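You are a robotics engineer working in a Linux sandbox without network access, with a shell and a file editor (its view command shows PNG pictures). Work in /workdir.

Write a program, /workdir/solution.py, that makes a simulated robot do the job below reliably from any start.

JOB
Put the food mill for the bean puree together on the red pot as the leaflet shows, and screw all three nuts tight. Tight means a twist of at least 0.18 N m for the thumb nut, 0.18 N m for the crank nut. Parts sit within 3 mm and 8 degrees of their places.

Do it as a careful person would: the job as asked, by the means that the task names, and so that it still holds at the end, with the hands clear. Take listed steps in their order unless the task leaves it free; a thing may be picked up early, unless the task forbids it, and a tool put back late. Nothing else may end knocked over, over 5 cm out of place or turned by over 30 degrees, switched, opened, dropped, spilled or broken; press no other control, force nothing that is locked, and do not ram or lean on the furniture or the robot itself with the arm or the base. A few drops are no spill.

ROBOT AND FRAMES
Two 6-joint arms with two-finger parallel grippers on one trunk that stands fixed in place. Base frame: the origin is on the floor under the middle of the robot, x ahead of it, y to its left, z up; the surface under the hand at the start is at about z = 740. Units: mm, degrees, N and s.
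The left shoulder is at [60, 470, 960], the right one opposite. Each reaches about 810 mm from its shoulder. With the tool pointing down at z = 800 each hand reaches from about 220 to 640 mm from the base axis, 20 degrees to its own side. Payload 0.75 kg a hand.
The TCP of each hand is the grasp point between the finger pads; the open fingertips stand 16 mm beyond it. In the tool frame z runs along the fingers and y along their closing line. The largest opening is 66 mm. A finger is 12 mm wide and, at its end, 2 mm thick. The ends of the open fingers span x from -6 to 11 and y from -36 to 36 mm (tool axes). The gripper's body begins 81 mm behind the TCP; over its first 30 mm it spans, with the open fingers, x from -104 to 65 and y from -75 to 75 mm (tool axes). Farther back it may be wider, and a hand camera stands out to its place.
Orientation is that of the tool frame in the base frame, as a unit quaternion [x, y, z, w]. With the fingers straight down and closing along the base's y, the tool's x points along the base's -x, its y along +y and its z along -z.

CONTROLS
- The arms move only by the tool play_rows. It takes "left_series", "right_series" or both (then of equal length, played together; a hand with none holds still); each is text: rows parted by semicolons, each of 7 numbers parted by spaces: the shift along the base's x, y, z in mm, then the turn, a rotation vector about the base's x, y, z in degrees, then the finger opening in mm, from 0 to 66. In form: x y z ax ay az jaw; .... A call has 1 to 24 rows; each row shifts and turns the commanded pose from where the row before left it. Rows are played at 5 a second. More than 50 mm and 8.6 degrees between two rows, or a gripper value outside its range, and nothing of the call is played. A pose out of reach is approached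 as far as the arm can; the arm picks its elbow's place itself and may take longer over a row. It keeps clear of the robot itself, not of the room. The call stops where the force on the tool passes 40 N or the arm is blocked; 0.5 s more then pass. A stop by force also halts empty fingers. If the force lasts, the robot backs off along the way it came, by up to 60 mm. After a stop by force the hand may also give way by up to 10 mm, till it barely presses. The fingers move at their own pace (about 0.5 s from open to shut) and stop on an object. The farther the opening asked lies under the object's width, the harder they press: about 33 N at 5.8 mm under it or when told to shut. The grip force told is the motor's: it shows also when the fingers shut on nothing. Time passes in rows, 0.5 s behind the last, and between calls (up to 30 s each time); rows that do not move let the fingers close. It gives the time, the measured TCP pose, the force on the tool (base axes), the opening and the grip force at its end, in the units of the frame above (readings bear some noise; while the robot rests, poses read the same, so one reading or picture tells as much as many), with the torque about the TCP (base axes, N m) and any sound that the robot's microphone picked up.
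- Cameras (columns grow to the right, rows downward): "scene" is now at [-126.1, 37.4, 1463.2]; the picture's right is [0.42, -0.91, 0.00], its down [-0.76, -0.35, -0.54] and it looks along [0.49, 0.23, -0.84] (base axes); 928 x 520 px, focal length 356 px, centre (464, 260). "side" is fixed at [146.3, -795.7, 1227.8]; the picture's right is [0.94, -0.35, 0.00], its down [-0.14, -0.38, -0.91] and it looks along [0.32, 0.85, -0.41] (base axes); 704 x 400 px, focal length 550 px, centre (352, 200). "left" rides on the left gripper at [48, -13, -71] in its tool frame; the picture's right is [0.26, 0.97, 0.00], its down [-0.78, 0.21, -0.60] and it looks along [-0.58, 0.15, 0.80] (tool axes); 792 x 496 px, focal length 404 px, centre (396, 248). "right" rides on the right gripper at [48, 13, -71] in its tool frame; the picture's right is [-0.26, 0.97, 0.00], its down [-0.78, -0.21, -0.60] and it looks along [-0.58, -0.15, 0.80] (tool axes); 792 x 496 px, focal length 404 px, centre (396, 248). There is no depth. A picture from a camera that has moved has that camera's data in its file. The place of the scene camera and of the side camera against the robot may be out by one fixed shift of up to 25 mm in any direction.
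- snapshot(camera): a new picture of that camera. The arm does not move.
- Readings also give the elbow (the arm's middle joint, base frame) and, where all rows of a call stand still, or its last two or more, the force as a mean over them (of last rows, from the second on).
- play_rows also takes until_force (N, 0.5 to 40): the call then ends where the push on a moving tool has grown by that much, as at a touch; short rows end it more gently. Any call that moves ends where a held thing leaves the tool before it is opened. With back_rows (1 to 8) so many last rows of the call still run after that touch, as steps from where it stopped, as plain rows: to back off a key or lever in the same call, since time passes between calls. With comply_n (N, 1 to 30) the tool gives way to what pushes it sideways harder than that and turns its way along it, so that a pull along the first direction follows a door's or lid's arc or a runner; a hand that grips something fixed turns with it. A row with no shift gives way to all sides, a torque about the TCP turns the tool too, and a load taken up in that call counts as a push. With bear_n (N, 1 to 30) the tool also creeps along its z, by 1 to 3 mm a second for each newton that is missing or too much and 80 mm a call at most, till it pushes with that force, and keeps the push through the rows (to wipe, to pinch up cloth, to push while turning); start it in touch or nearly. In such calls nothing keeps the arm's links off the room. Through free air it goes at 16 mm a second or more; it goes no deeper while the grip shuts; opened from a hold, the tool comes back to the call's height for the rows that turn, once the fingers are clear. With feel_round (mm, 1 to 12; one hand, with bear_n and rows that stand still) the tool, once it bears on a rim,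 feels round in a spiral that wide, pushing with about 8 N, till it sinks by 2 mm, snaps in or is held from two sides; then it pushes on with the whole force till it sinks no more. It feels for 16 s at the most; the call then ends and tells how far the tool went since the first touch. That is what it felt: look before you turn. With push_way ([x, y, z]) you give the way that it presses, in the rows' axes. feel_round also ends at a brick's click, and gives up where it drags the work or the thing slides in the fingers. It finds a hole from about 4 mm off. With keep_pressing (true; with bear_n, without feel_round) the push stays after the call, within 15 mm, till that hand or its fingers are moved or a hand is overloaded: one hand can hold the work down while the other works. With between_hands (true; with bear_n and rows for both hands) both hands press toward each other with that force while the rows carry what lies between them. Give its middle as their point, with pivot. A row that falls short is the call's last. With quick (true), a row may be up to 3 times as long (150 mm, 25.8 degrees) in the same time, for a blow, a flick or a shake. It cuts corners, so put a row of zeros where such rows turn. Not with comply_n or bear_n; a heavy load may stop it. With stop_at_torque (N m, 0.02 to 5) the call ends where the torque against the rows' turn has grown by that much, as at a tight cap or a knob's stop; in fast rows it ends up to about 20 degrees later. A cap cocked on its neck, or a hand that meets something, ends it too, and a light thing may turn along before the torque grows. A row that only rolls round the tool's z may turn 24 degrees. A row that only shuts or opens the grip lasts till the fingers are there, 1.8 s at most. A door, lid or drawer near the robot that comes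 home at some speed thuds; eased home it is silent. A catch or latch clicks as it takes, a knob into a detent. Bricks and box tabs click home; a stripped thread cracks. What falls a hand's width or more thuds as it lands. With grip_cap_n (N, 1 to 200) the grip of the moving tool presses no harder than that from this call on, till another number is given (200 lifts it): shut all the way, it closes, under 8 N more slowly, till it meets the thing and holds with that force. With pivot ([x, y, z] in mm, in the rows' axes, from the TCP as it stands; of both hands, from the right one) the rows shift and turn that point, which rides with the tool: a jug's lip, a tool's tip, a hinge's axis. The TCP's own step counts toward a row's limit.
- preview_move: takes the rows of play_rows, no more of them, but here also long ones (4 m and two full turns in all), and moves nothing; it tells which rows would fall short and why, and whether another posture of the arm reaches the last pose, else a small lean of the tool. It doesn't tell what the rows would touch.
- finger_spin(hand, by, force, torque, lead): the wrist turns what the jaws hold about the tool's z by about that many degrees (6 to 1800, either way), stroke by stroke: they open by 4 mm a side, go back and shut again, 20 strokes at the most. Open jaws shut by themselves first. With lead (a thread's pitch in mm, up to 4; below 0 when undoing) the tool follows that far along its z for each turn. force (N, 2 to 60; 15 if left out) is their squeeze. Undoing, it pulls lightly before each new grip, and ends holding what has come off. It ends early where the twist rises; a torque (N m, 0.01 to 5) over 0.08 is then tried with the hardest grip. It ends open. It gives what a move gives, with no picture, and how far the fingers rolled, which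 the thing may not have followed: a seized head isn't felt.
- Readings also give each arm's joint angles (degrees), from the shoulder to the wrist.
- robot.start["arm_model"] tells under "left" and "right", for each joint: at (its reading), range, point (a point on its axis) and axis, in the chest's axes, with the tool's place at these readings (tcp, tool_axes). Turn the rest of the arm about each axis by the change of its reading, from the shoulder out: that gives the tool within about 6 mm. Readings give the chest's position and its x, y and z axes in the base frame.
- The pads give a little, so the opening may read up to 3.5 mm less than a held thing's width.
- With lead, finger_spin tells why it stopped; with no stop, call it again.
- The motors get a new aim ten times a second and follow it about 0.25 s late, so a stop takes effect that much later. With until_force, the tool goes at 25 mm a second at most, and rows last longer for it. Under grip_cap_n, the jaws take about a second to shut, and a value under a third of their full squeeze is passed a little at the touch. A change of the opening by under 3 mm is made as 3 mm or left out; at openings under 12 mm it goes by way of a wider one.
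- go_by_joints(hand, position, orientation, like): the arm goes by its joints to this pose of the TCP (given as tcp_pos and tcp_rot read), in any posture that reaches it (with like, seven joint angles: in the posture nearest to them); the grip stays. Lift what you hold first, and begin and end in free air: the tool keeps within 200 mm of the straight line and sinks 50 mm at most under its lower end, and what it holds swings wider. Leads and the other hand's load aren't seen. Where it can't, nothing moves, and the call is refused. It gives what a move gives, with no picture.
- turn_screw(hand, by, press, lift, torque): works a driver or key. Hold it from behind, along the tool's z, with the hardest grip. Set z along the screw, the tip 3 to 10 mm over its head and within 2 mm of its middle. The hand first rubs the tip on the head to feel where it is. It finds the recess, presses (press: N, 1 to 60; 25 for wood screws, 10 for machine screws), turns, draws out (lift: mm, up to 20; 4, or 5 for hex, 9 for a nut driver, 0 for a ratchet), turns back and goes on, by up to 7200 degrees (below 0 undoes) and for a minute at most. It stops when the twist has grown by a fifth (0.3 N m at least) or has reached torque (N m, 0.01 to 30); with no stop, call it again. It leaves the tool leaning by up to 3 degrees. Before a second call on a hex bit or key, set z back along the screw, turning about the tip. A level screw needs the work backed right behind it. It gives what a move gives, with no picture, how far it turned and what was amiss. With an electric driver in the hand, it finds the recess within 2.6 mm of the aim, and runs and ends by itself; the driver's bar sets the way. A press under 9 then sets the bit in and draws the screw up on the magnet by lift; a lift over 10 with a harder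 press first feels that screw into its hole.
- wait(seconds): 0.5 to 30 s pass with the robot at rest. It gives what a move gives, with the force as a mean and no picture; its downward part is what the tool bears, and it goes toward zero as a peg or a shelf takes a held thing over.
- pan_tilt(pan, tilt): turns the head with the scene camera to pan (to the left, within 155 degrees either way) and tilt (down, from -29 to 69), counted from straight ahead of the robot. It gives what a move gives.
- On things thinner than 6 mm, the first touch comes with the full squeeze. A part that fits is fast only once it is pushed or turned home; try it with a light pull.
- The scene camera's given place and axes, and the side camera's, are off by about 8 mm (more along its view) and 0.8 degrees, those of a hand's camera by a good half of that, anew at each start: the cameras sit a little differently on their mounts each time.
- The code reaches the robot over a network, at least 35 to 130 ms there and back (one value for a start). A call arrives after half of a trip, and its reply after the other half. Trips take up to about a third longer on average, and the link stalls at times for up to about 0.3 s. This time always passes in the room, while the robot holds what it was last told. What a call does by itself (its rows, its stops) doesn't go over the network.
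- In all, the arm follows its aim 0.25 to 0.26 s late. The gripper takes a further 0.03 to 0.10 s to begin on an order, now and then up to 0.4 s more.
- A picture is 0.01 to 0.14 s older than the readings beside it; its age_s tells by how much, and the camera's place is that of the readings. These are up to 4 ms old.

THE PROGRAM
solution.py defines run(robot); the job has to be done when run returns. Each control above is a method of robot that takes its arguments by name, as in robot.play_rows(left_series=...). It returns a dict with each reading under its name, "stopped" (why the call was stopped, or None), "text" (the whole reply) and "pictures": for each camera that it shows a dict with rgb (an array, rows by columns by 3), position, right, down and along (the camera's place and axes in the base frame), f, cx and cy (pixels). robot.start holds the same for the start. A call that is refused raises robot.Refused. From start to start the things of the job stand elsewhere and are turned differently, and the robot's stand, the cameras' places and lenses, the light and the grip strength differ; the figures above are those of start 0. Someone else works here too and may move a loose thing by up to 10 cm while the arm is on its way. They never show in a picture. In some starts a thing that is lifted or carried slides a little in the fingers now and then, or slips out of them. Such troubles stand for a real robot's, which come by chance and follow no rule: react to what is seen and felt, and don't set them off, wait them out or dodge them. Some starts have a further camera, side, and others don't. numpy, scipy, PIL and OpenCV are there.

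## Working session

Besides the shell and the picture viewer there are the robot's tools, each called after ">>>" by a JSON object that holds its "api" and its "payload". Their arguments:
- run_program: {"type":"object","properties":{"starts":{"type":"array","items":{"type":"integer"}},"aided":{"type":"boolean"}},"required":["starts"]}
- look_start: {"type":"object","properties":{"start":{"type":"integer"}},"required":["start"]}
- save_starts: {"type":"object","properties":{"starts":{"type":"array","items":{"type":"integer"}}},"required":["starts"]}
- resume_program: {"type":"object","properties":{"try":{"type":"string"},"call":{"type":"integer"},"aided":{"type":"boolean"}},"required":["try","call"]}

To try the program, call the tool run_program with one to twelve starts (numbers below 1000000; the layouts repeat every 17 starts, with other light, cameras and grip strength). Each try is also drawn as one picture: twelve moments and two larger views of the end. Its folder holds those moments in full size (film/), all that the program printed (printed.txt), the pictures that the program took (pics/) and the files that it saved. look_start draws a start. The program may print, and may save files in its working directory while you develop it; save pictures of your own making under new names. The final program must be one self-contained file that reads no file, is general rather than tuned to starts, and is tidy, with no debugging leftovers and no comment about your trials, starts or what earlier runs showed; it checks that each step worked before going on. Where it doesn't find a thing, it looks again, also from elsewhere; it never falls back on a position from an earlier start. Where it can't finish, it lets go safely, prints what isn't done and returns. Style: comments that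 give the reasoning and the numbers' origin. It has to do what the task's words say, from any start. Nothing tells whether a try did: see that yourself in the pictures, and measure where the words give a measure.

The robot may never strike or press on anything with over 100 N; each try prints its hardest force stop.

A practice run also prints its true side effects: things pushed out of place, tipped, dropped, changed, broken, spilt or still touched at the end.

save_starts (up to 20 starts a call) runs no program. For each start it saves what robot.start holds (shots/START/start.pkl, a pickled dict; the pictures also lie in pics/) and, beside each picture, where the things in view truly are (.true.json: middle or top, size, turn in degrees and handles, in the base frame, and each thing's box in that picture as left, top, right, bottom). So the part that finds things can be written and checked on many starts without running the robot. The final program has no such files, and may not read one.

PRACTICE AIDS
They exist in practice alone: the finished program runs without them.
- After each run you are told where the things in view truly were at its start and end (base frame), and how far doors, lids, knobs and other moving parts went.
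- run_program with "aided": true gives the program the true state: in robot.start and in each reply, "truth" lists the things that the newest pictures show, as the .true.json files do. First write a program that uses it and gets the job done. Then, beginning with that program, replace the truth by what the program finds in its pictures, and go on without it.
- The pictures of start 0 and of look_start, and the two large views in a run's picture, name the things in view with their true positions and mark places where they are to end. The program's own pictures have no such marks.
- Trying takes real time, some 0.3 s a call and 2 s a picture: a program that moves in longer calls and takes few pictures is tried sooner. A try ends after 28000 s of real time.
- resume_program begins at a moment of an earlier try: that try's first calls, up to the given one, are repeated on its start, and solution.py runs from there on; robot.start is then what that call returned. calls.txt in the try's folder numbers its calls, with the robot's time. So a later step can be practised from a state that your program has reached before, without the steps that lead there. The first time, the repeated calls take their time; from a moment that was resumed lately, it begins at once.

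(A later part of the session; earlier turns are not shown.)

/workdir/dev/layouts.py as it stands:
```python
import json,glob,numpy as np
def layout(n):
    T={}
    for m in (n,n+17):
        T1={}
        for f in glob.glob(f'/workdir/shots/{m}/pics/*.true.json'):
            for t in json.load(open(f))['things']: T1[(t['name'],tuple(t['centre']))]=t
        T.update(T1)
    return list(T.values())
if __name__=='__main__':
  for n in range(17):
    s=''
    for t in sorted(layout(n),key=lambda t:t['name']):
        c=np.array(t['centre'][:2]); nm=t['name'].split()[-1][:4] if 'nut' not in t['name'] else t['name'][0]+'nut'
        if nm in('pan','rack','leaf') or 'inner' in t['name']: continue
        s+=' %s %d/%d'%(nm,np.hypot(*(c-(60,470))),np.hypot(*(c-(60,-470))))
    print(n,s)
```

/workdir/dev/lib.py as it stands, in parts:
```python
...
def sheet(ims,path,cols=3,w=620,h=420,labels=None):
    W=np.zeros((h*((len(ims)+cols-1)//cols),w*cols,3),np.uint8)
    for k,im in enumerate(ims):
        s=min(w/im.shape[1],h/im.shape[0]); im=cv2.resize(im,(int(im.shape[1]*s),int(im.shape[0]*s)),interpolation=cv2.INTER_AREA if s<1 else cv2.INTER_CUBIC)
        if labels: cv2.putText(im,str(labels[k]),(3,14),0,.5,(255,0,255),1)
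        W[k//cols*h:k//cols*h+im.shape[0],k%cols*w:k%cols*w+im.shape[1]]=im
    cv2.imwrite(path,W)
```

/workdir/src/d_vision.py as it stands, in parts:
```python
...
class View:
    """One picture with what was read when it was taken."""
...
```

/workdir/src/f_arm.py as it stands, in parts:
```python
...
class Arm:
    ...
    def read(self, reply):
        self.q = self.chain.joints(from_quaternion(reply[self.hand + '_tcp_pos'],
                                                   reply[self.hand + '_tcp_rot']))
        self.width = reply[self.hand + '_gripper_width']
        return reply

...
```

>>> {"api": "run_program", "payload": {"starts": [0,1,2,3,4,5,6,7,8,9,10,11], "aided": true}}

```text
start 0: the program ran to its end; ended at 35 s after 15 calls; force stops 0; side effects: none; picture: runs/018_start0/film.png
truly, at the start (base frame, mm): enamel pot middle [450.0, 134.0, 782.0], turned -87.0 degrees; mill bowl middle [434.0, 474.0, 790.0], turned -88.0 degrees; sieve disc middle [629.0, -232.0, 749.0], turned 69.0 degrees; mill paddle middle [357.0, -111.0, 792.0], turned 3.0 degrees; spacer bush middle [266.0, 57.0, 761.0], turned -135.0 degrees; bridge bar middle [231.0, 336.0, 745.0], turned -96.0 degrees; crank middle [347.0, -234.0, 763.0], turned -164.0 degrees; thumb nut middle [276.0, 127.0, 749.0], turned -32.0 degrees; thumb nut middle [259.0, -61.0, 749.0], turned 122.0 degrees; crank nut middle [463.0, -113.0, 751.0], turned -59.0 degrees; leaflet middle [739.0, 77.0, 873.0], turned -92.0 degrees
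truly, at the end (base frame, mm): enamel pot middle [450.0, 134.0, 782.0], turned -87.0 degrees; mill bowl middle [434.0, 474.0, 790.0], turned -88.0 degrees; sieve disc middle [629.0, -232.0, 749.0], turned 69.0 degrees; mill paddle middle [357.0, -111.0, 792.0], turned 3.0 degrees; spacer bush middle [266.0, 57.0, 761.0], turned -135.0 degrees; bridge bar middle [231.0, 336.0, 745.0], turned -96.0 degrees; crank middle [347.0, -234.0, 763.0], turned -164.0 degrees; thumb nut middle [276.0, 127.0, 749.0], turned -32.0 degrees; thumb nut middle [259.0, -61.0, 749.0], turned 122.0 degrees; crank nut middle [463.0, -113.0, 751.0], turned -59.0 degrees; rice pan middle [312.0, -614.0, 761.0], turned -90.0 degrees; pan rack middle [330.0, -804.0, 796.0], turned -90.0 degrees; bean pan middle [510.0, -598.0, 761.0], turned -90.0 degrees; small inner pot middle [560.0, -804.0, 810.0], turned -90.0 degrees
[15 35s] end cpu 1

start 1: the program ran to its end; ended at 34 s after 15 calls; force stops 0; side effects: none; picture: runs/018_start1/film.png
truly, at the start (base frame, mm): enamel pot middle [386.0, 275.0, 782.0], turned -92.0 degrees; mill bowl middle [500.0, 660.0, 790.0], turned -94.0 degrees; sieve disc middle [647.0, -141.0, 749.0], turned -116.0 degrees; mill paddle middle [380.0, 93.0, 792.0], turned -81.0 degrees; spacer bush middle [418.0, -7.0, 761.0], turned 57.0 degrees; bridge bar middle [298.0, 515.0, 745.0], turned 57.0 degrees; crank middle [242.0, 109.0, 763.0], turned 97.0 degrees; thumb nut middle [256.0, 3.0, 749.0], turned 168.0 degrees; thumb nut middle [404.0, -86.0, 749.0], turned -4.0 degrees; crank nut middle [524.0, -145.0, 751.0], turned -169.0 degrees; leaflet middle [693.0, 178.0, 873.0], turned -80.0 degrees
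truly, at the end (base frame, mm): enamel pot middle [386.0, 275.0, 782.0], turned -92.0 degrees; mill bowl middle [500.0, 660.0, 790.0], turned -94.0 degrees; sieve disc middle [647.0, -141.0, 749.0], turned -116.0 degrees; mill paddle middle [380.0, 93.0, 792.0], turned -81.0 degrees; spacer bush middle [418.0, -7.0, 761.0], turned 57.0 degrees; bridge bar middle [298.0, 515.0, 745.0], turned 57.0 degrees; crank middle [242.0, 109.0, 763.0], turned 97.0 degrees; thumb nut middle [256.0, 3.0, 749.0], turned 168.0 degrees; thumb nut middle [404.0, -86.0, 749.0], turned -4.0 degrees; crank nut middle [524.0, -145.0, 751.0], turned -169.0 degrees; pan rack middle [330.0, -654.0, 796.0], turned -90.0 degrees; rice pan middle [312.0, -464.0, 761.0], turned -90.0 degrees; small inner pot middle [560.0, -654.0, 810.0], turned -90.0 degrees; bean pan middle [510.0, -448.0, 761.0], turned -90.0 degrees
[15 34s] end cpu 1

start 2: the program ran to its end; ended at 36 s after 15 calls; force stops 0; side effects: none; picture: runs/018_start2/film.png
truly, at the start (base frame, mm): enamel pot middle [491.0, 64.0, 782.0], turned -89.0 degrees; mill bowl middle [542.0, 361.0, 790.0], turned -92.0 degrees; sieve disc middle [427.0, -387.0, 749.0], turned 148.0 degrees; mill paddle middle [556.0, -179.0, 792.0], turned -172.0 degrees; spacer bush middle [435.0, -149.0, 761.0], turned 113.0 degrees; bridge bar middle [392.0, 315.0, 745.0], turned -93.0 degrees; crank middle [298.0, 151.0, 763.0], turned 171.0 degrees; thumb nut middle [312.0, -47.0, 749.0], turned 158.0 degrees; thumb nut middle [286.0, -106.0, 749.0], turned -38.0 degrees; crank nut middle [368.0, -134.0, 751.0], turned 102.0 degrees
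truly, at the end (base frame, mm): enamel pot middle [491.0, 64.0, 782.0], turned -89.0 degrees; mill bowl middle [542.0, 361.0, 790.0], turned -92.0 degrees; sieve disc middle [427.0, -387.0, 749.0], turned 148.0 degrees; mill paddle middle [556.0, -179.0, 792.0], turned -172.0 degrees; spacer bush middle [435.0, -149.0, 761.0], turned 113.0 degrees; bridge bar middle [392.0, 315.0, 745.0], turned -93.0 degrees; crank middle [298.0, 151.0, 763.0], turned 171.0 degrees; thumb nut middle [312.0, -47.0, 749.0], turned 158.0 degrees; thumb nut middle [286.0, -106.0, 749.0], turned -38.0 degrees; crank nut middle [368.0, -134.0, 751.0], turned 102.0 degrees; rice pan middle [362.0, -664.0, 761.0], turned -90.0 degrees; pan rack middle [380.0, -854.0, 796.0], turned -90.0 degrees; bean pan middle [560.0, -648.0, 761.0], turned -90.0 degrees
[15 36s] end cpu 1

start 3: the program ran to its end; ended at 37 s after 15 calls; force stops 0; side effects: none; picture: runs/018_start3/film.png
truly, at the start (base frame, mm): enamel pot middle [519.0, 189.0, 782.0], turned -84.0 degrees; mill bowl middle [535.0, 492.0, 790.0], turned 85.0 degrees; sieve disc middle [594.0, -218.0, 749.0], turned 172.0 degrees; mill paddle middle [561.0, -39.0, 792.0], turned -124.0 degrees; spacer bush middle [351.0, -222.0, 761.0], turned 14.0 degrees; bridge bar middle [333.0, 455.0, 745.0], turned 89.0 degrees; crank middle [312.0, 162.0, 763.0], turned -108.0 degrees; thumb nut middle [368.0, -73.0, 749.0], turned 4.0 degrees; thumb nut middle [425.0, -224.0, 749.0], turned -80.0 degrees; crank nut middle [449.0, -60.0, 751.0], turned 164.0 degrees
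truly, at the end (base frame, mm): enamel pot middle [519.0, 189.0, 782.0], turned -84.0 degrees; mill bowl middle [535.0, 492.0, 790.0], turned 85.0 degrees; sieve disc middle [594.0, -218.0, 749.0], turned 172.0 degrees; mill paddle middle [561.0, -39.0, 792.0], turned -124.0 degrees; spacer bush middle [351.0, -222.0, 761.0], turned 14.0 degrees; bridge bar middle [333.0, 455.0, 745.0], turned 89.0 degrees; crank middle [312.0, 162.0, 763.0], turned -108.0 degrees; thumb nut middle [368.0, -73.0, 749.0], turned 4.0 degrees; thumb nut middle [425.0, -224.0, 749.0], turned -80.0 degrees; crank nut middle [449.0, -60.0, 751.0], turned 164.0 degrees; rice pan middle [362.0, -564.0, 761.0], turned -90.0 degrees; pan rack middle [380.0, -754.0, 796.0], turned -90.0 degrees; bean pan middle [560.0, -548.0, 761.0], turned -90.0 degrees; small inner pot middle [610.0, -754.0, 810.0], turned -90.0 degrees
[15 36s] end cpu 1

start 4: the program ran to its end; ended at 36 s after 15 calls; force stops 0; side effects: none; picture: runs/018_start4/film.png
truly, at the start (base frame, mm): enamel pot middle [555.0, 130.0, 782.0], turned -87.0 degrees; mill bowl middle [601.0, 411.0, 790.0], turned 92.0 degrees; sieve disc middle [649.0, -291.0, 749.0], turned -25.0 degrees; mill paddle middle [624.0, -76.0, 792.0], turned -44.0 degrees; spacer bush middle [323.0, -215.0, 761.0], turned 157.0 degrees; bridge bar middle [390.0, 415.0, 745.0], turned -54.0 degrees; crank middle [383.0, 137.0, 763.0], turned -81.0 degrees; thumb nut middle [525.0, -267.0, 749.0], turned 120.0 degrees; thumb nut middle [346.0, -282.0, 749.0], turned -120.0 degrees; crank nut middle [500.0, -116.0, 751.0], turned -126.0 degrees
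truly, at the end (base frame, mm): enamel pot middle [555.0, 130.0, 782.0], turned -87.0 degrees; mill bowl middle [601.0, 411.0, 790.0], turned 92.0 degrees; sieve disc middle [649.0, -291.0, 749.0], turned -25.0 degrees; mill paddle middle [624.0, -76.0, 792.0], turned -44.0 degrees; spacer bush middle [323.0, -215.0, 761.0], turned 157.0 degrees; bridge bar middle [390.0, 415.0, 745.0], turned -54.0 degrees; crank middle [383.0, 137.0, 763.0], turned -81.0 degrees; thumb nut middle [525.0, -267.0, 749.0], turned 120.0 degrees; thumb nut middle [346.0, -282.0, 749.0], turned -120.0 degrees; crank nut middle [500.0, -116.0, 751.0], turned -126.0 degrees; rice pan middle [412.0, -614.0, 761.0], turned -90.0 degrees; pan rack middle [430.0, -804.0, 796.0], turned -90.0 degrees; bean pan middle [610.0, -598.0, 761.0], turned -90.0 degrees
[15 36s] end cpu 1

start 5: the program ran to its end; ended at 35 s after 15 calls; force stops 0; side effects: none; picture: runs/018_start5/film.png
truly, at the start (base frame, mm): enamel pot middle [516.0, 2.0, 782.0], turned -108.0 degrees; mill bowl middle [652.0, 342.0, 790.0], turned -9.0 degrees; sieve disc middle [584.0, -314.0, 749.0], turned -107.0 degrees; mill paddle middle [329.0, -381.0, 792.0], turned -99.0 degrees; spacer bush middle [313.0, -159.0, 761.0], turned 113.0 degrees; bridge bar middle [371.0, 286.0, 745.0], turned -96.0 degrees; crank middle [267.0, 50.0, 763.0], turned 119.0 degrees; thumb nut middle [426.0, -349.0, 749.0], turned 111.0 degrees; thumb nut middle [319.0, -237.0, 749.0], turned -37.0 degrees; crank nut middle [440.0, -172.0, 751.0], turned -50.0 degrees
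truly, at the end (base frame, mm): enamel pot middle [516.0, 2.0, 782.0], turned -108.0 degrees; mill bowl middle [652.0, 342.0, 790.0], turned -9.0 degrees; sieve disc middle [584.0, -314.0, 749.0], turned -107.0 degrees; mill paddle middle [329.0, -381.0, 792.0], turned -99.0 degrees; spacer bush middle [313.0, -159.0, 761.0], turned 113.0 degrees; bridge bar middle [371.0, 286.0, 745.0], turned -96.0 degrees; crank middle [267.0, 50.0, 763.0], turned 119.0 degrees; thumb nut middle [426.0, -349.0, 749.0], turned 111.0 degrees; thumb nut middle [319.0, -237.0, 749.0], turned -37.0 degrees; crank nut middle [440.0, -172.0, 751.0], turned -50.0 degrees; rice pan middle [362.0, -764.0, 761.0], turned -90.0 degrees; bean pan middle [560.0, -748.0, 761.0], turned -90.0 degrees; pan rack middle [380.0, -954.0, 796.0], turned -90.0 degrees
[15 35s] end cpu 1

start 6: the program ran to its end; ended at 35 s after 15 calls; force stops 0; side effects: none; picture: runs/018_start6/film.png
truly, at the start (base frame, mm): enamel pot middle [540.0, 115.0, 782.0], turned 0.0 degrees; mill bowl middle [562.0, 456.0, 790.0], turned 173.0 degrees; sieve disc middle [568.0, -338.0, 749.0], turned -131.0 degrees; mill paddle middle [558.0, -105.0, 792.0], turned -60.0 degrees; spacer bush middle [352.0, -413.0, 761.0], turned 47.0 degrees; bridge bar middle [345.0, 366.0, 745.0], turned 89.0 degrees; crank middle [291.0, 138.0, 763.0], turned 69.0 degrees; thumb nut middle [314.0, -166.0, 749.0], turned -137.0 degrees; thumb nut middle [417.0, -372.0, 749.0], turned -119.0 degrees; crank nut middle [346.0, -110.0, 751.0], turned -59.0 degrees
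truly, at the end (base frame, mm): enamel pot middle [540.0, 115.0, 782.0], turned 0.0 degrees; mill bowl middle [562.0, 456.0, 790.0], turned 173.0 degrees; sieve disc middle [568.0, -338.0, 749.0], turned -131.0 degrees; mill paddle middle [558.0, -105.0, 792.0], turned -60.0 degrees; spacer bush middle [352.0, -413.0, 761.0], turned 47.0 degrees; bridge bar middle [345.0, 366.0, 745.0], turned 89.0 degrees; crank middle [291.0, 138.0, 763.0], turned 69.0 degrees; thumb nut middle [314.0, -166.0, 749.0], turned -137.0 degrees; thumb nut middle [417.0, -372.0, 749.0], turned -119.0 degrees; crank nut middle [346.0, -110.0, 751.0], turned -59.0 degrees; rice pan middle [362.0, -664.0, 761.0], turned -90.0 degrees; pan rack middle [380.0, -854.0, 796.0], turned -90.0 degrees; bean pan middle [560.0, -648.0, 761.0], turned -90.0 degrees
[15 35s] end cpu 1

start 7: the program ran to its end; ended at 35 s after 15 calls; force stops 0; side effects: none; picture: runs/018_start7/film.png
truly, at the start (base frame, mm): enamel pot middle [422.0, 83.0, 782.0], turned -88.0 degrees; mill bowl middle [463.0, 405.0, 790.0], turned -99.0 degrees; sieve disc middle [289.0, -367.0, 749.0], turned -91.0 degrees; mill paddle middle [560.0, -98.0, 792.0], turned -87.0 degrees; spacer bush middle [539.0, -268.0, 761.0], turned 104.0 degrees; bridge bar middle [268.0, 360.0, 745.0], turned 113.0 degrees; crank middle [294.0, -100.0, 763.0], turned 57.0 degrees; thumb nut middle [250.0, 72.0, 749.0], turned -1.0 degrees; thumb nut middle [450.0, -231.0, 749.0], turned -2.0 degrees; crank nut middle [579.0, -211.0, 751.0], turned 136.0 degrees; bean pan middle [510.0, -648.0, 761.0], turned -90.0 degrees; rice pan middle [312.0, -664.0, 761.0], turned -90.0 degrees; leaflet middle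 [730.0, 54.0, 873.0], turned -90.0 degrees
truly, at the end (base frame, mm): enamel pot middle [422.0, 83.0, 782.0], turned -88.0 degrees; mill bowl middle [463.0, 405.0, 790.0], turned -99.0 degrees; sieve disc middle [289.0, -367.0, 749.0], turned -91.0 degrees; mill paddle middle [560.0, -98.0, 792.0], turned -87.0 degrees; spacer bush middle [539.0, -268.0, 761.0], turned 104.0 degrees; bridge bar middle [268.0, 360.0, 745.0], turned 113.0 degrees; crank middle [294.0, -100.0, 763.0], turned 57.0 degrees; thumb nut middle [250.0, 72.0, 749.0], turned -1.0 degrees; thumb nut middle [450.0, -231.0, 749.0], turned -2.0 degrees; crank nut middle [579.0, -211.0, 751.0], turned 136.0 degrees; rice pan middle [312.0, -664.0, 761.0], turned -90.0 degrees; pan rack middle [330.0, -854.0, 796.0], turned -90.0 degrees; bean pan middle [510.0, -648.0, 761.0], turned -90.0 degrees; small inner pot middle [560.0, -854.0, 810.0], turned -90.0 degrees
[15 35s] end cpu 1

start 8: the program ran to its end; ended at 35 s after 15 calls; force stops 0; side effects: none; picture: runs/018_start8/film.png
truly, at the start (base frame, mm): enamel pot middle [591.0, 230.0, 782.0], turned -87.0 degrees; mill bowl middle [631.0, 531.0, 790.0], turned -101.0 degrees; sieve disc middle [661.0, -221.0, 749.0], turned -79.0 degrees; mill paddle middle [609.0, -14.0, 792.0], turned 176.0 degrees; spacer bush middle [426.0, -59.0, 761.0], turned 126.0 degrees; bridge bar middle [422.0, 334.0, 745.0], turned -94.0 degrees; crank middle [439.0, 22.0, 763.0], turned 113.0 degrees; thumb nut middle [506.0, -10.0, 749.0], turned -155.0 degrees; thumb nut middle [372.0, -26.0, 749.0], turned 32.0 degrees; crank nut middle [449.0, -265.0, 751.0], turned 0.0 degrees
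truly, at the end (base frame, mm): enamel pot middle [591.0, 230.0, 782.0], turned -87.0 degrees; mill bowl middle [631.0, 531.0, 790.0], turned -101.0 degrees; sieve disc middle [661.0, -221.0, 749.0], turned -79.0 degrees; mill paddle middle [609.0, -14.0, 792.0], turned 176.0 degrees; spacer bush middle [426.0, -59.0, 761.0], turned 126.0 degrees; bridge bar middle [422.0, 334.0, 745.0], turned -94.0 degrees; crank middle [439.0, 22.0, 763.0], turned 113.0 degrees; thumb nut middle [506.0, -10.0, 749.0], turned -155.0 degrees; thumb nut middle [372.0, -26.0, 749.0], turned 32.0 degrees; crank nut middle [449.0, -265.0, 751.0], turned 0.0 degrees; pan rack middle [480.0, -704.0, 796.0], turned -90.0 degrees; rice pan middle [462.0, -514.0, 761.0], turned -90.0 degrees
[15 35s] end cpu 1

start 9: the program ran to its end; ended at 35 s after 15 calls; force stops 0; side effects: none; picture: runs/018_start9/film.png
truly, at the start (base frame, mm): enamel pot middle [457.0, 260.0, 782.0], turned -81.0 degrees; mill bowl middle [479.0, 578.0, 790.0], turned -96.0 degrees; sieve disc middle [463.0, -131.0, 749.0], turned -153.0 degrees; mill paddle middle [263.0, -229.0, 792.0], turned -138.0 degrees; spacer bush middle [597.0, -37.0, 761.0], turned 63.0 degrees; bridge bar middle [271.0, 548.0, 745.0], turned 100.0 degrees; crank middle [395.0, 58.0, 763.0], turned 146.0 degrees; thumb nut middle [278.0, 72.0, 749.0], turned -92.0 degrees; thumb nut middle [289.0, 8.0, 749.0], turned 93.0 degrees; crank nut middle [279.0, -60.0, 751.0], turned -77.0 degrees; leaflet middle [732.0, 331.0, 873.0], turned -87.0 degrees
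truly, at the end (base frame, mm): enamel pot middle [457.0, 260.0, 782.0], turned -81.0 degrees; mill bowl middle [479.0, 578.0, 790.0], turned -96.0 degrees; sieve disc middle [463.0, -131.0, 749.0], turned -153.0 degrees; mill paddle middle [263.0, -229.0, 792.0], turned -138.0 degrees; spacer bush middle [597.0, -37.0, 761.0], turned 63.0 degrees; bridge bar middle [271.0, 548.0, 745.0], turned 100.0 degrees; crank middle [395.0, 58.0, 763.0], turned 146.0 degrees; thumb nut middle [278.0, 72.0, 749.0], turned -92.0 degrees; thumb nut middle [289.0, 8.0, 749.0], turned 93.0 degrees; crank nut middle [279.0, -60.0, 751.0], turned -77.0 degrees; pan rack middle [330.0, -704.0, 796.0], turned -90.0 degrees; rice pan middle [312.0, -514.0, 761.0], turned -90.0 degrees; bean pan middle [510.0, -498.0, 761.0], turned -90.0 degrees; small inner pot middle [560.0, -704.0, 810.0], turned -90.0 degrees
[15 35s] end cpu 1

start 10: the program ran to its end; ended at 36 s after 15 calls; force stops 0; side effects: none; picture: runs/018_start10/film.png
truly, at the start (base frame, mm): enamel pot middle [474.0, 146.0, 782.0], turned -88.0 degrees; mill bowl middle [527.0, 467.0, 790.0], turned 77.0 degrees; sieve disc middle [505.0, -246.0, 749.0], turned 89.0 degrees; mill paddle middle [589.0, -96.0, 792.0], turned 115.0 degrees; spacer bush middle [283.0, 29.0, 761.0], turned 75.0 degrees; bridge bar middle [327.0, 400.0, 745.0], turned 81.0 degrees; crank middle [353.0, -163.0, 763.0], turned -138.0 degrees; thumb nut middle [432.0, -79.0, 749.0], turned -121.0 degrees; thumb nut middle [402.0, -334.0, 749.0], turned -9.0 degrees; crank nut middle [404.0, -25.0, 751.0], turned -151.0 degrees
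truly, at the end (base frame, mm): enamel pot middle [474.0, 146.0, 782.0], turned -88.0 degrees; mill bowl middle [527.0, 467.0, 790.0], turned 77.0 degrees; sieve disc middle [505.0, -246.0, 749.0], turned 89.0 degrees; mill paddle middle [589.0, -96.0, 792.0], turned 115.0 degrees; spacer bush middle [283.0, 29.0, 761.0], turned 75.0 degrees; bridge bar middle [327.0, 400.0, 745.0], turned 81.0 degrees; crank middle [353.0, -163.0, 763.0], turned -138.0 degrees; thumb nut middle [432.0, -79.0, 749.0], turned -121.0 degrees; thumb nut middle [402.0, -334.0, 749.0], turned -9.0 degrees; crank nut middle [404.0, -25.0, 751.0], turned -151.0 degrees; rice pan middle [362.0, -614.0, 761.0], turned -90.0 degrees; pan rack middle [380.0, -804.0, 796.0], turned -90.0 degrees; bean pan middle [560.0, -598.0, 761.0], turned -90.0 degrees; small inner pot middle [610.0, -804.0, 810.0], turned -90.0 degrees
[15 36s] end cpu 1

start 11: the program ran to its end; ended at 35 s after 15 calls; force stops 0; side effects: none; picture: runs/018_start11/film.png
truly, at the start (base frame, mm): enamel pot middle [551.0, 195.0, 782.0], turned -86.0 degrees; mill bowl middle [561.0, 525.0, 790.0], turned 66.0 degrees; sieve disc middle [508.0, -265.0, 749.0], turned -77.0 degrees; mill paddle middle [495.0, -16.0, 792.0], turned -24.0 degrees; spacer bush middle [326.0, 217.0, 761.0], turned 105.0 degrees; bridge bar middle [332.0, 397.0, 745.0], turned 84.0 degrees; crank middle [368.0, -85.0, 763.0], turned 100.0 degrees; thumb nut middle [358.0, -204.0, 749.0], turned 92.0 degrees; thumb nut middle [387.0, 41.0, 749.0], turned -108.0 degrees; crank nut middle [537.0, -142.0, 751.0], turned -121.0 degrees
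truly, at the end (base frame, mm): enamel pot middle [551.0, 195.0, 782.0], turned -86.0 degrees; mill bowl middle [561.0, 525.0, 790.0], turned 66.0 degrees; sieve disc middle [508.0, -265.0, 749.0], turned -77.0 degrees; mill paddle middle [495.0, -16.0, 792.0], turned -24.0 degrees; spacer bush middle [326.0, 217.0, 761.0], turned 105.0 degrees; bridge bar middle [332.0, 397.0, 745.0], turned 84.0 degrees; crank middle [368.0, -85.0, 763.0], turned 100.0 degrees; thumb nut middle [358.0, -204.0, 749.0], turned 92.0 degrees; thumb nut middle [387.0, 41.0, 749.0], turned -108.0 degrees; crank nut middle [537.0, -142.0, 751.0], turned -121.0 degrees; rice pan middle [412.0, -564.0, 761.0], turned -90.0 degrees; pan rack middle [430.0, -754.0, 796.0], turned -90.0 degrees; bean pan middle [610.0, -548.0, 761.0], turned -90.0 degrees
[15 35s] end cpu 1
```

```bash
cd /workdir; ls -lt --time-style=full-iso runs/018*/survey.pkl runs/0[12]*/survey.pkl | awk '{print $7,$9}' | sort -u
```

```text
14:56:24.856672528 runs/018_start10/survey.pkl
14:56:26.689788500 runs/018_start6/survey.pkl
14:56:32.411415030 runs/018_start8/survey.pkl
14:56:32.731584293 runs/018_start1/survey.pkl
14:57:01.589211827 runs/018_start9/survey.pkl
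14:57:05.953916386 runs/018_start7/survey.pkl
14:57:07.270640254 runs/018_start0/survey.pkl
14:57:08.969468930 runs/018_start2/survey.pkl
14:57:37.642633567 runs/018_start11/survey.pkl
14:57:37.892991494 runs/018_start5/survey.pkl
14:57:43.687861033 runs/018_start3/survey.pkl
14:57:47.703420842 runs/018_start4/survey.pkl
```

```bash
cd /workdir && cat > dev/surv.py <<'EOF'
def load_survey(path):
    start,log=pickle.load(open(path,'rb'))
    views=[]
    for cam,p,q,w,truth in log:
        p=dict(p); p['rgb']=cv2.imdecode(p['rgb'],1)
        views.append((View(cam,p,q,w),truth))
    return start,views
EOF
cat > /tmp/m.py <<'EOF'
exec(open('/workdir/dev/sim.py').read()); exec(open('/workdir/dev/surv.py').read())
ims=[]
for n in range(12):
    s,v=load_survey(f'runs/018_start{n}/survey.pkl'); ims.append(v[0][0].rgb[60:400,200:830,::-1])
sheet(ims,'/tmp/a.png',3,630,340,labels=range(12))
ims=[]
for n in (0,4,8):
    s,v=load_survey(f'runs/018_start{n}/survey.pkl'); ims+=[x[0].rgb[...,::-1] for x in v[1:]]
sheet(ims,'/tmp/b.png',4,480,300)
EOF
python /tmp/m.py
```

```text
(no output)
```

View /tmp/a.png

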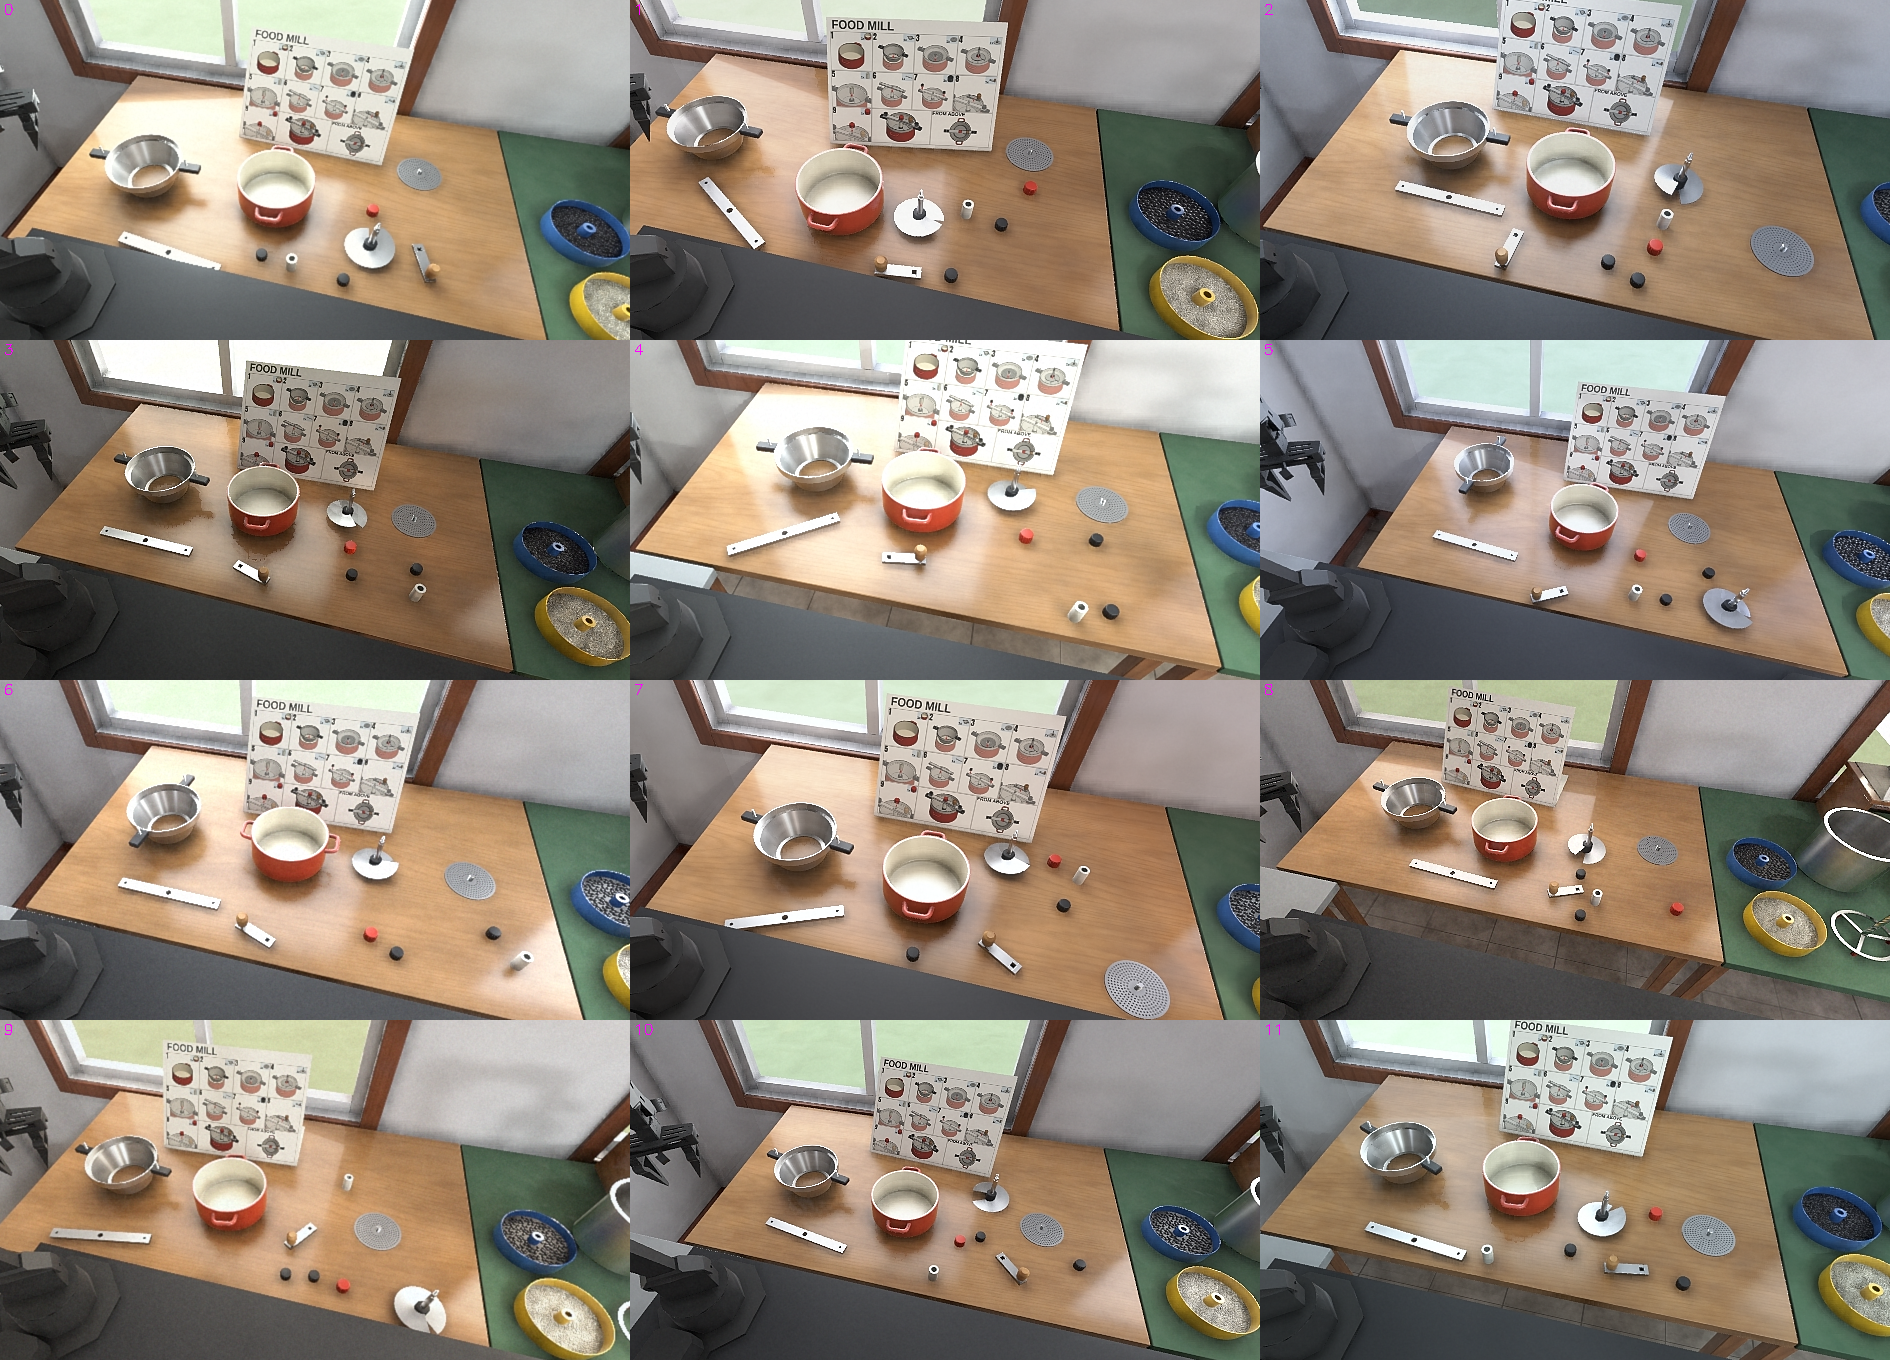

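View /tmp/b.png

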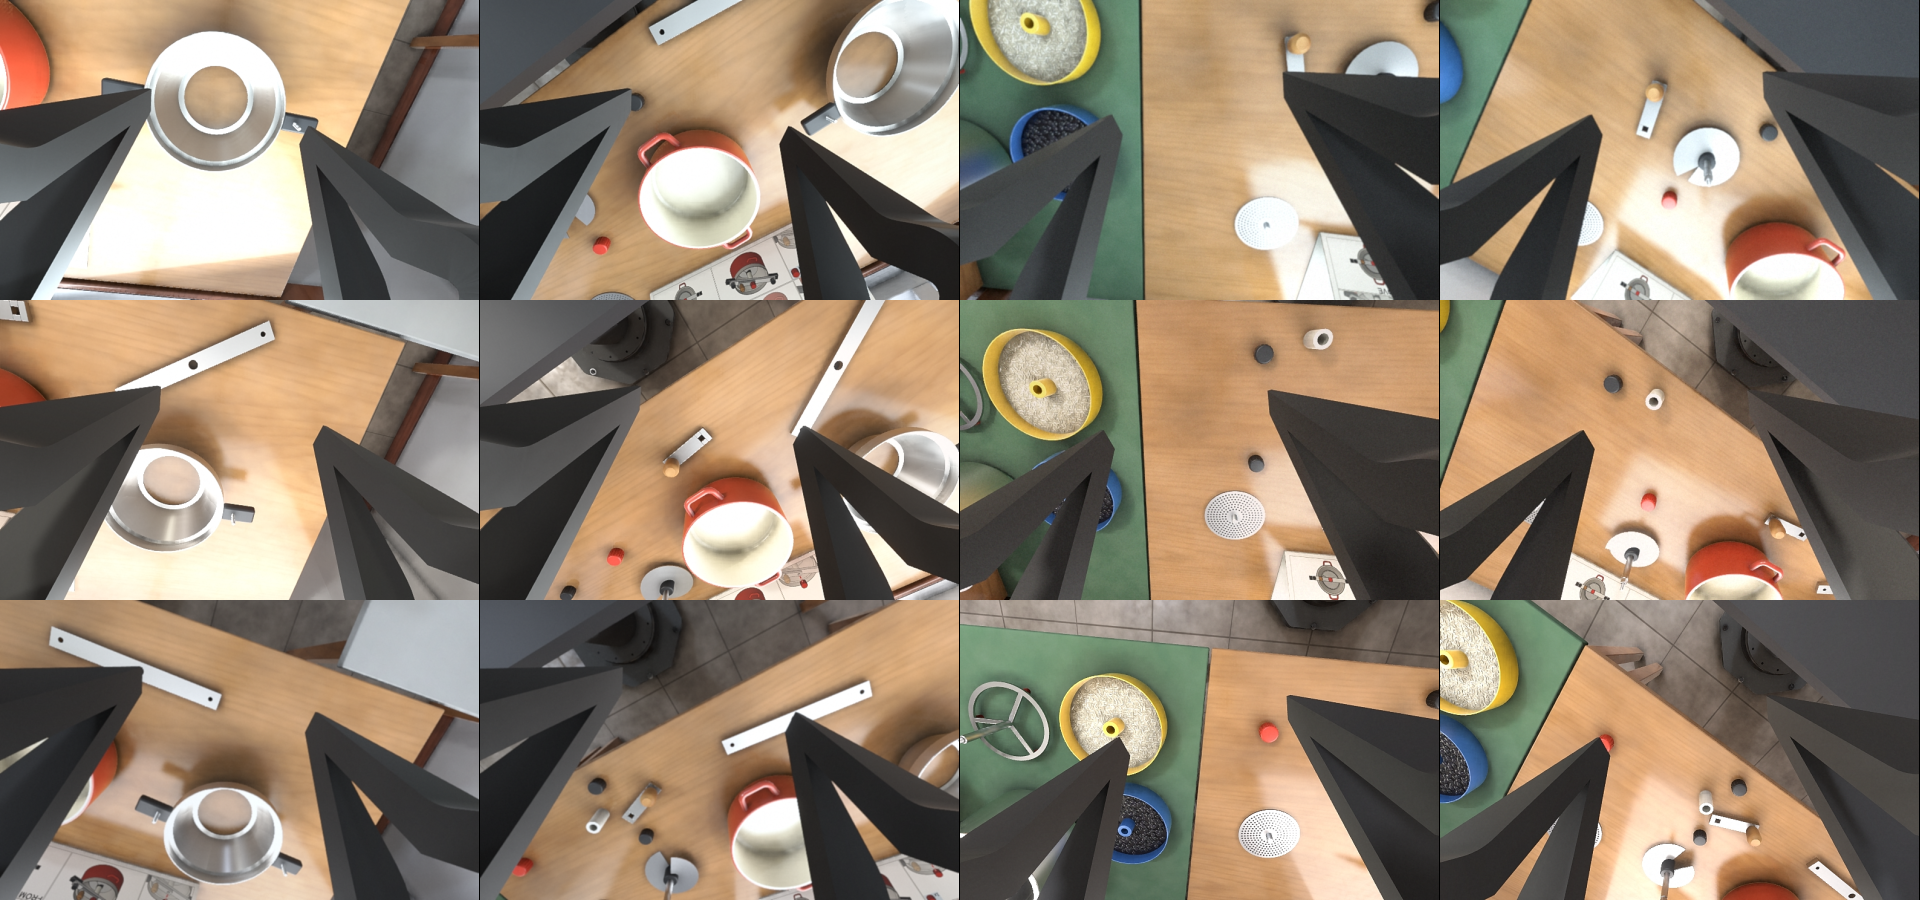

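```bash
cd /workdir && for r in 011 012 013 014; do echo == $r; grep -E "pushed|wiggled|lined|gripped|set down|checkpoint" runs/${r}_start9/printed.txt | cut -c1-110; done; sed -n '/development hooks/,$p' runs/014_start9/solution.py | sed -n '/^def wiggle/,$p'
```

```text
== 011
[7 17s] === checkpoint survey call 7 cpu 1
[19 37s] gripped mill bowl 3.0 [-0.92  0.    2.62]
[21 40s] === checkpoint bowl_held call 21 cpu 1
[31 59s] lined up True [ 0.33 -0.02 15.81 -0.22 -0.29  0.23]
[32 62s] pushed to -3 [-1.22  0.07 -0.23 -0.03  0.01 -0.27]
[36 68s] === checkpoint bowl call 36 cpu 2
== 012
[48 98s] gripped sieve disc 10.7 [ 1.16 -0.    0.53]
[55 113s] set down -1.67
[69 144s] gripped sieve disc 10.7 [ 0.36  0.   -0.  ]
[71 147s] === checkpoint sieve_held call 71 cpu 3
[82 166s] lined up True [ 0.13  0.18 10.68  0.21 -0.27 -0.04]
[83 169s] pushed to -3 [ 1.92 -0.3   0.72  0.07 -0.61  0.08]
[87 176s] === checkpoint sieve call 87 cpu 4
[101 204s] gripped paddle 12.2 [ 0.93 -0.    0.59]
[108 220s] set down -0.46
[122 251s] gripped paddle 12.2 [ 0.82  0.   -0.5 ]
[124 254s] === checkpoint paddle_held call 124 cpu 7
[132 270s] lined up True [ 0.2  -0.19 19.91 -0.32 -0.37 -0.3 ]
[133 273s] pushed to -3 [-0.77  0.31  0.02 -0.07  0.08 -0.3 ]
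[134 273s] === checkpoint paddle_pushed call 134 cpu 8
== 013
[138 280s] === checkpoint paddle call 138 cpu 1
[153 310s] gripped spacer bush 22.2 [2.47 0.   1.39]
[160 325s] set down -0.03
[175 357s] gripped spacer bush 22.9 [-0.63 -0.   -0.3 ]
[177 360s] === checkpoint bush_held call 177 cpu 4
[190 382s] lined up False [-1.14 -0.19 65.47 -0.46  0.49  0.08]
[191 383s] pushed to 62 [ 1.84  0.24 61.36 -0.11 -0.65  0.08]
[192 386s] pushed to 54 [ 0.02  0.83 52.88 -0.12 -0.24  0.7 ]
[194 392s] pushed to -3 [-1.1  -0.73  0.64 -0.63 -0.3  -0.27]
[198 399s] === checkpoint bush call 198 cpu 6
[209 419s] gripped bridge bar 25.5 [ 0.34 -0.    0.52]
[211 422s] === checkpoint bar_held call 211 cpu 7
[223 444s] lined up False [ 0.66  0.94 26.82  0.29 -0.61 -0.15]
[224 446s] pushed to 23.7 [ 1.15  0.28 22.2  -0.35 -0.41  0.1 ]
[225 448s] pushed to 15.7 [ 1.24  0.52 14.96 -0.11 -0.5   0.1 ]
[226 450s] pushed to -3 [-1.1  -1.78  9.98 -1.04  0.21  0.03]
[226 450s] === checkpoint bar_stuck0 call 226 cpu 10
[227 454s] pushed to 27.7 [ 0.78 -0.02 27.48 -0.35 -0.4  -0.06]
[234 464s] lined up False [-1.32 -1.7  28.32 -0.3  -0.19 -0.23]
[235 466s] pushed to 23.7 [ 0.59  0.85 22.27 -0.15 -0.36 -0.23]
[236 468s] pushed to 15.7 [-0.28  0.38 16.69 -0.23 -0.28  0.09]
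[237 471s] pushed to -3 [-2.21 -2.08  9.66 -0.92  0.34  0.09]
[237 471s] === checkpoint bar_stuck1 call 237 cpu 11
[238 474s] pushed to 27.7 [-0.06  0.63 27.36 -0.07 -0.44 -0.48]
[245 485s] lined up False [ 0.22  0.54 26.63  0.28 -0.54 -0.22]
[246 486s] pushed to 23.7 [-0.82  1.1  23.51  0.22 -0.13 -0.06]
[247 489s] pushed to 15.7 [-0.97  1.35 16.63  0.15 -0.05 -0.23]
[248 492s] pushed to -3 [-0.74 -0.12 -0.78 -0.04 -0.2   0.35]
[252 498s] === checkpoint bar call 252 cpu 13
== 014
[264 520s] gripped thumb nut 24.8 [-0.23  0.   -0.23]
[274 541s] lined up True [ 0.44  0.09 15.14  0.05 -0.25  0.02]
[275 543s] pushed to 7.7 [-1.14 -0.02  8.97  0.23 -0.1   0.03]
[276 545s] wiggled 1.2 [-0.66  0.09  7.87  0.24  0.06  0.19]
[277 545s] === checkpoint thumb_on6 call 277 cpu 8
[283 630s] === checkpoint nut0 call 283 cpu 12
[295 655s] gripped thumb nut 23.7 [-0.2  -0.    1.61]
[305 678s] lined up True [-0.25  0.13 14.77 -0.31 -0.07  0.12]
[306 680s] pushed to 7.7 [-0.55 -1.08  7.18 -0.24 -0.31  0.05]
[307 682s] wiggled 1.2 [-1.08 -1.13  7.98 -0.06 -0.   -0.21]
[308 682s] === checkpoint thumb_on7 call 308 cpu 22
[314 751s] === checkpoint nut1 call 314 cpu 25
[324 772s] gripped crank 22.9 [ 0.69 -0.    0.7 ]
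[326 775s] === checkpoint crank_held call 326 cpu 28
[333 789s] lined up True [ 0.15 -0.68 13.56 -0.02  0.2   0.37]
[334 793s] pushed to 2 [-0.61  0.62  1.67  0.01  0.52  0.12]
[335 795s] pushed to -3 [-1.45 -0.88  1.34 -0.3   0.71 -0.04]
[339 802s] === checkpoint crank call 339 cpu 37
[349 825s] gripped crank nut 25.5 [-0.52 -0.    1.06]
[360 852s] lined up False [ 0.18  0.62 14.35 -0.11  0.17  0.56]
[361 854s] pushed to 8.6 [-0.89  0.28  8.89 -0.11  0.43 -0.17]
[362 857s] wiggled 1.2 [-0.21  1.29  9.47  0.04  0.12 -0.1 ]
[363 857s] === checkpoint crank_on9 call 363 cpu 50
[373 1056s] === checkpoint cranknut call 373 cpu 58
def wiggle(job,part,seat,height,radius,turns=2):
    arm=job.left; T=job.goal(part,seat,height); n=6*turns
    pts=[radius*min(1,(i+1)/4)*heading(60*i) for i in range(n)]+[np.zeros(3)]
    arm.follow([job.world.joints_for('left',shifted(T,p)) for p in pts],2,touching=True)
    note('wiggled',radius,job.offset(part,seat)); return job.offset(part,seat)[2]
def line_up(job,part,seat):
    arm,tight=job.left,FITS[part][2]
    view=job.look(arm); job.check_grip(arm,view)
    note('seen',[p.name for p in job.measure_mill(view)],job.offset(part,seat))
    arm.band_scale[:]=1
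    done=arm.settle(job.goal(part,seat,tight+4),job.held['left'].T[:3,3],within=0.7,tries=3)
    note('lined up',done,job.offset(part,seat))
def screw(job,part):
    arm=job.left
    seat=job.approach(part); tight=FITS[part][2]
    line_up(job,part,seat); show_truth(*NAMES_IN)
    job.push(part,seat,tight-5); wiggle(job,part,seat,tight-5,1.2,1)
    job.measure_mill(job.look(arm)); show_truth(*NAMES_IN)
    checkpoint(job,'%s_on%d'%(part.name[:5],len(job.mill)),seat)
    for k in range(5):
        o=arm.take_over(job.robot.finger_spin(hand='left',by=1800 if k else 360,force=15,torque=0.26,lead=1.))
        note('spin',o['stopped'],job.offset(part,seat),[l for l in o['text'].split('\n') if not l.startswith(('right','left_j','left_e','chest','head'))], [k for k in o if k not in DEV['keys']])
        job.measure_mill(job.look(arm)); show_truth(*NAMES_IN)
        if o['stopped'] or job.offset(part,seat)[2]<-2: break
        if k and 'twist' in o['text'] and 'no stop' not in o['text'] and job.offset(part,seat)[2]<2.5: break
    arm.jaw=arm.width
    job.release(part); show_truth(*NAMES_IN)
def main(robot):
    global NAMES_IN
    job,_=restore(robot,'/workdir/runs/013_start9/ck_bar.pkl')
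    DEV['keys']=set(robot.start)
    part=THUMB_NUT; NAMES_IN=('thumb nut','mill bowl')
    for k in range(2):
        job.fetch(part); screw(job,part); checkpoint(job,'nut%d'%k)
    part=CRANK; NAMES_IN=('crank','mill paddle')
    job.fetch(part); show_truth(*NAMES_IN); checkpoint(job,'crank_held')
    seat=job.approach(part); tight=FITS[part][2]
    for k in range(4):
        line_up(job,part,seat); show_truth(*NAMES_IN)
        h=job.push(part,seat,2)
        for r in (1,2):
            if h>tight-3: h=wiggle(job,part,seat,2,r)
        show_truth(*NAMES_IN)
        if h<tight-3:
            job.push(part,seat,-3); break
        job.look(job.left); job.push(part,seat,tight+5); job.renew_mill()
    job.release(part); show_truth(*NAMES_IN); checkpoint(job,'crank')
    part=CRANK_NUT; NAMES_IN=('crank','mill paddle','crank nut')
    job.fetch(part); screw(job,part); checkpoint(job,'cranknut')
```

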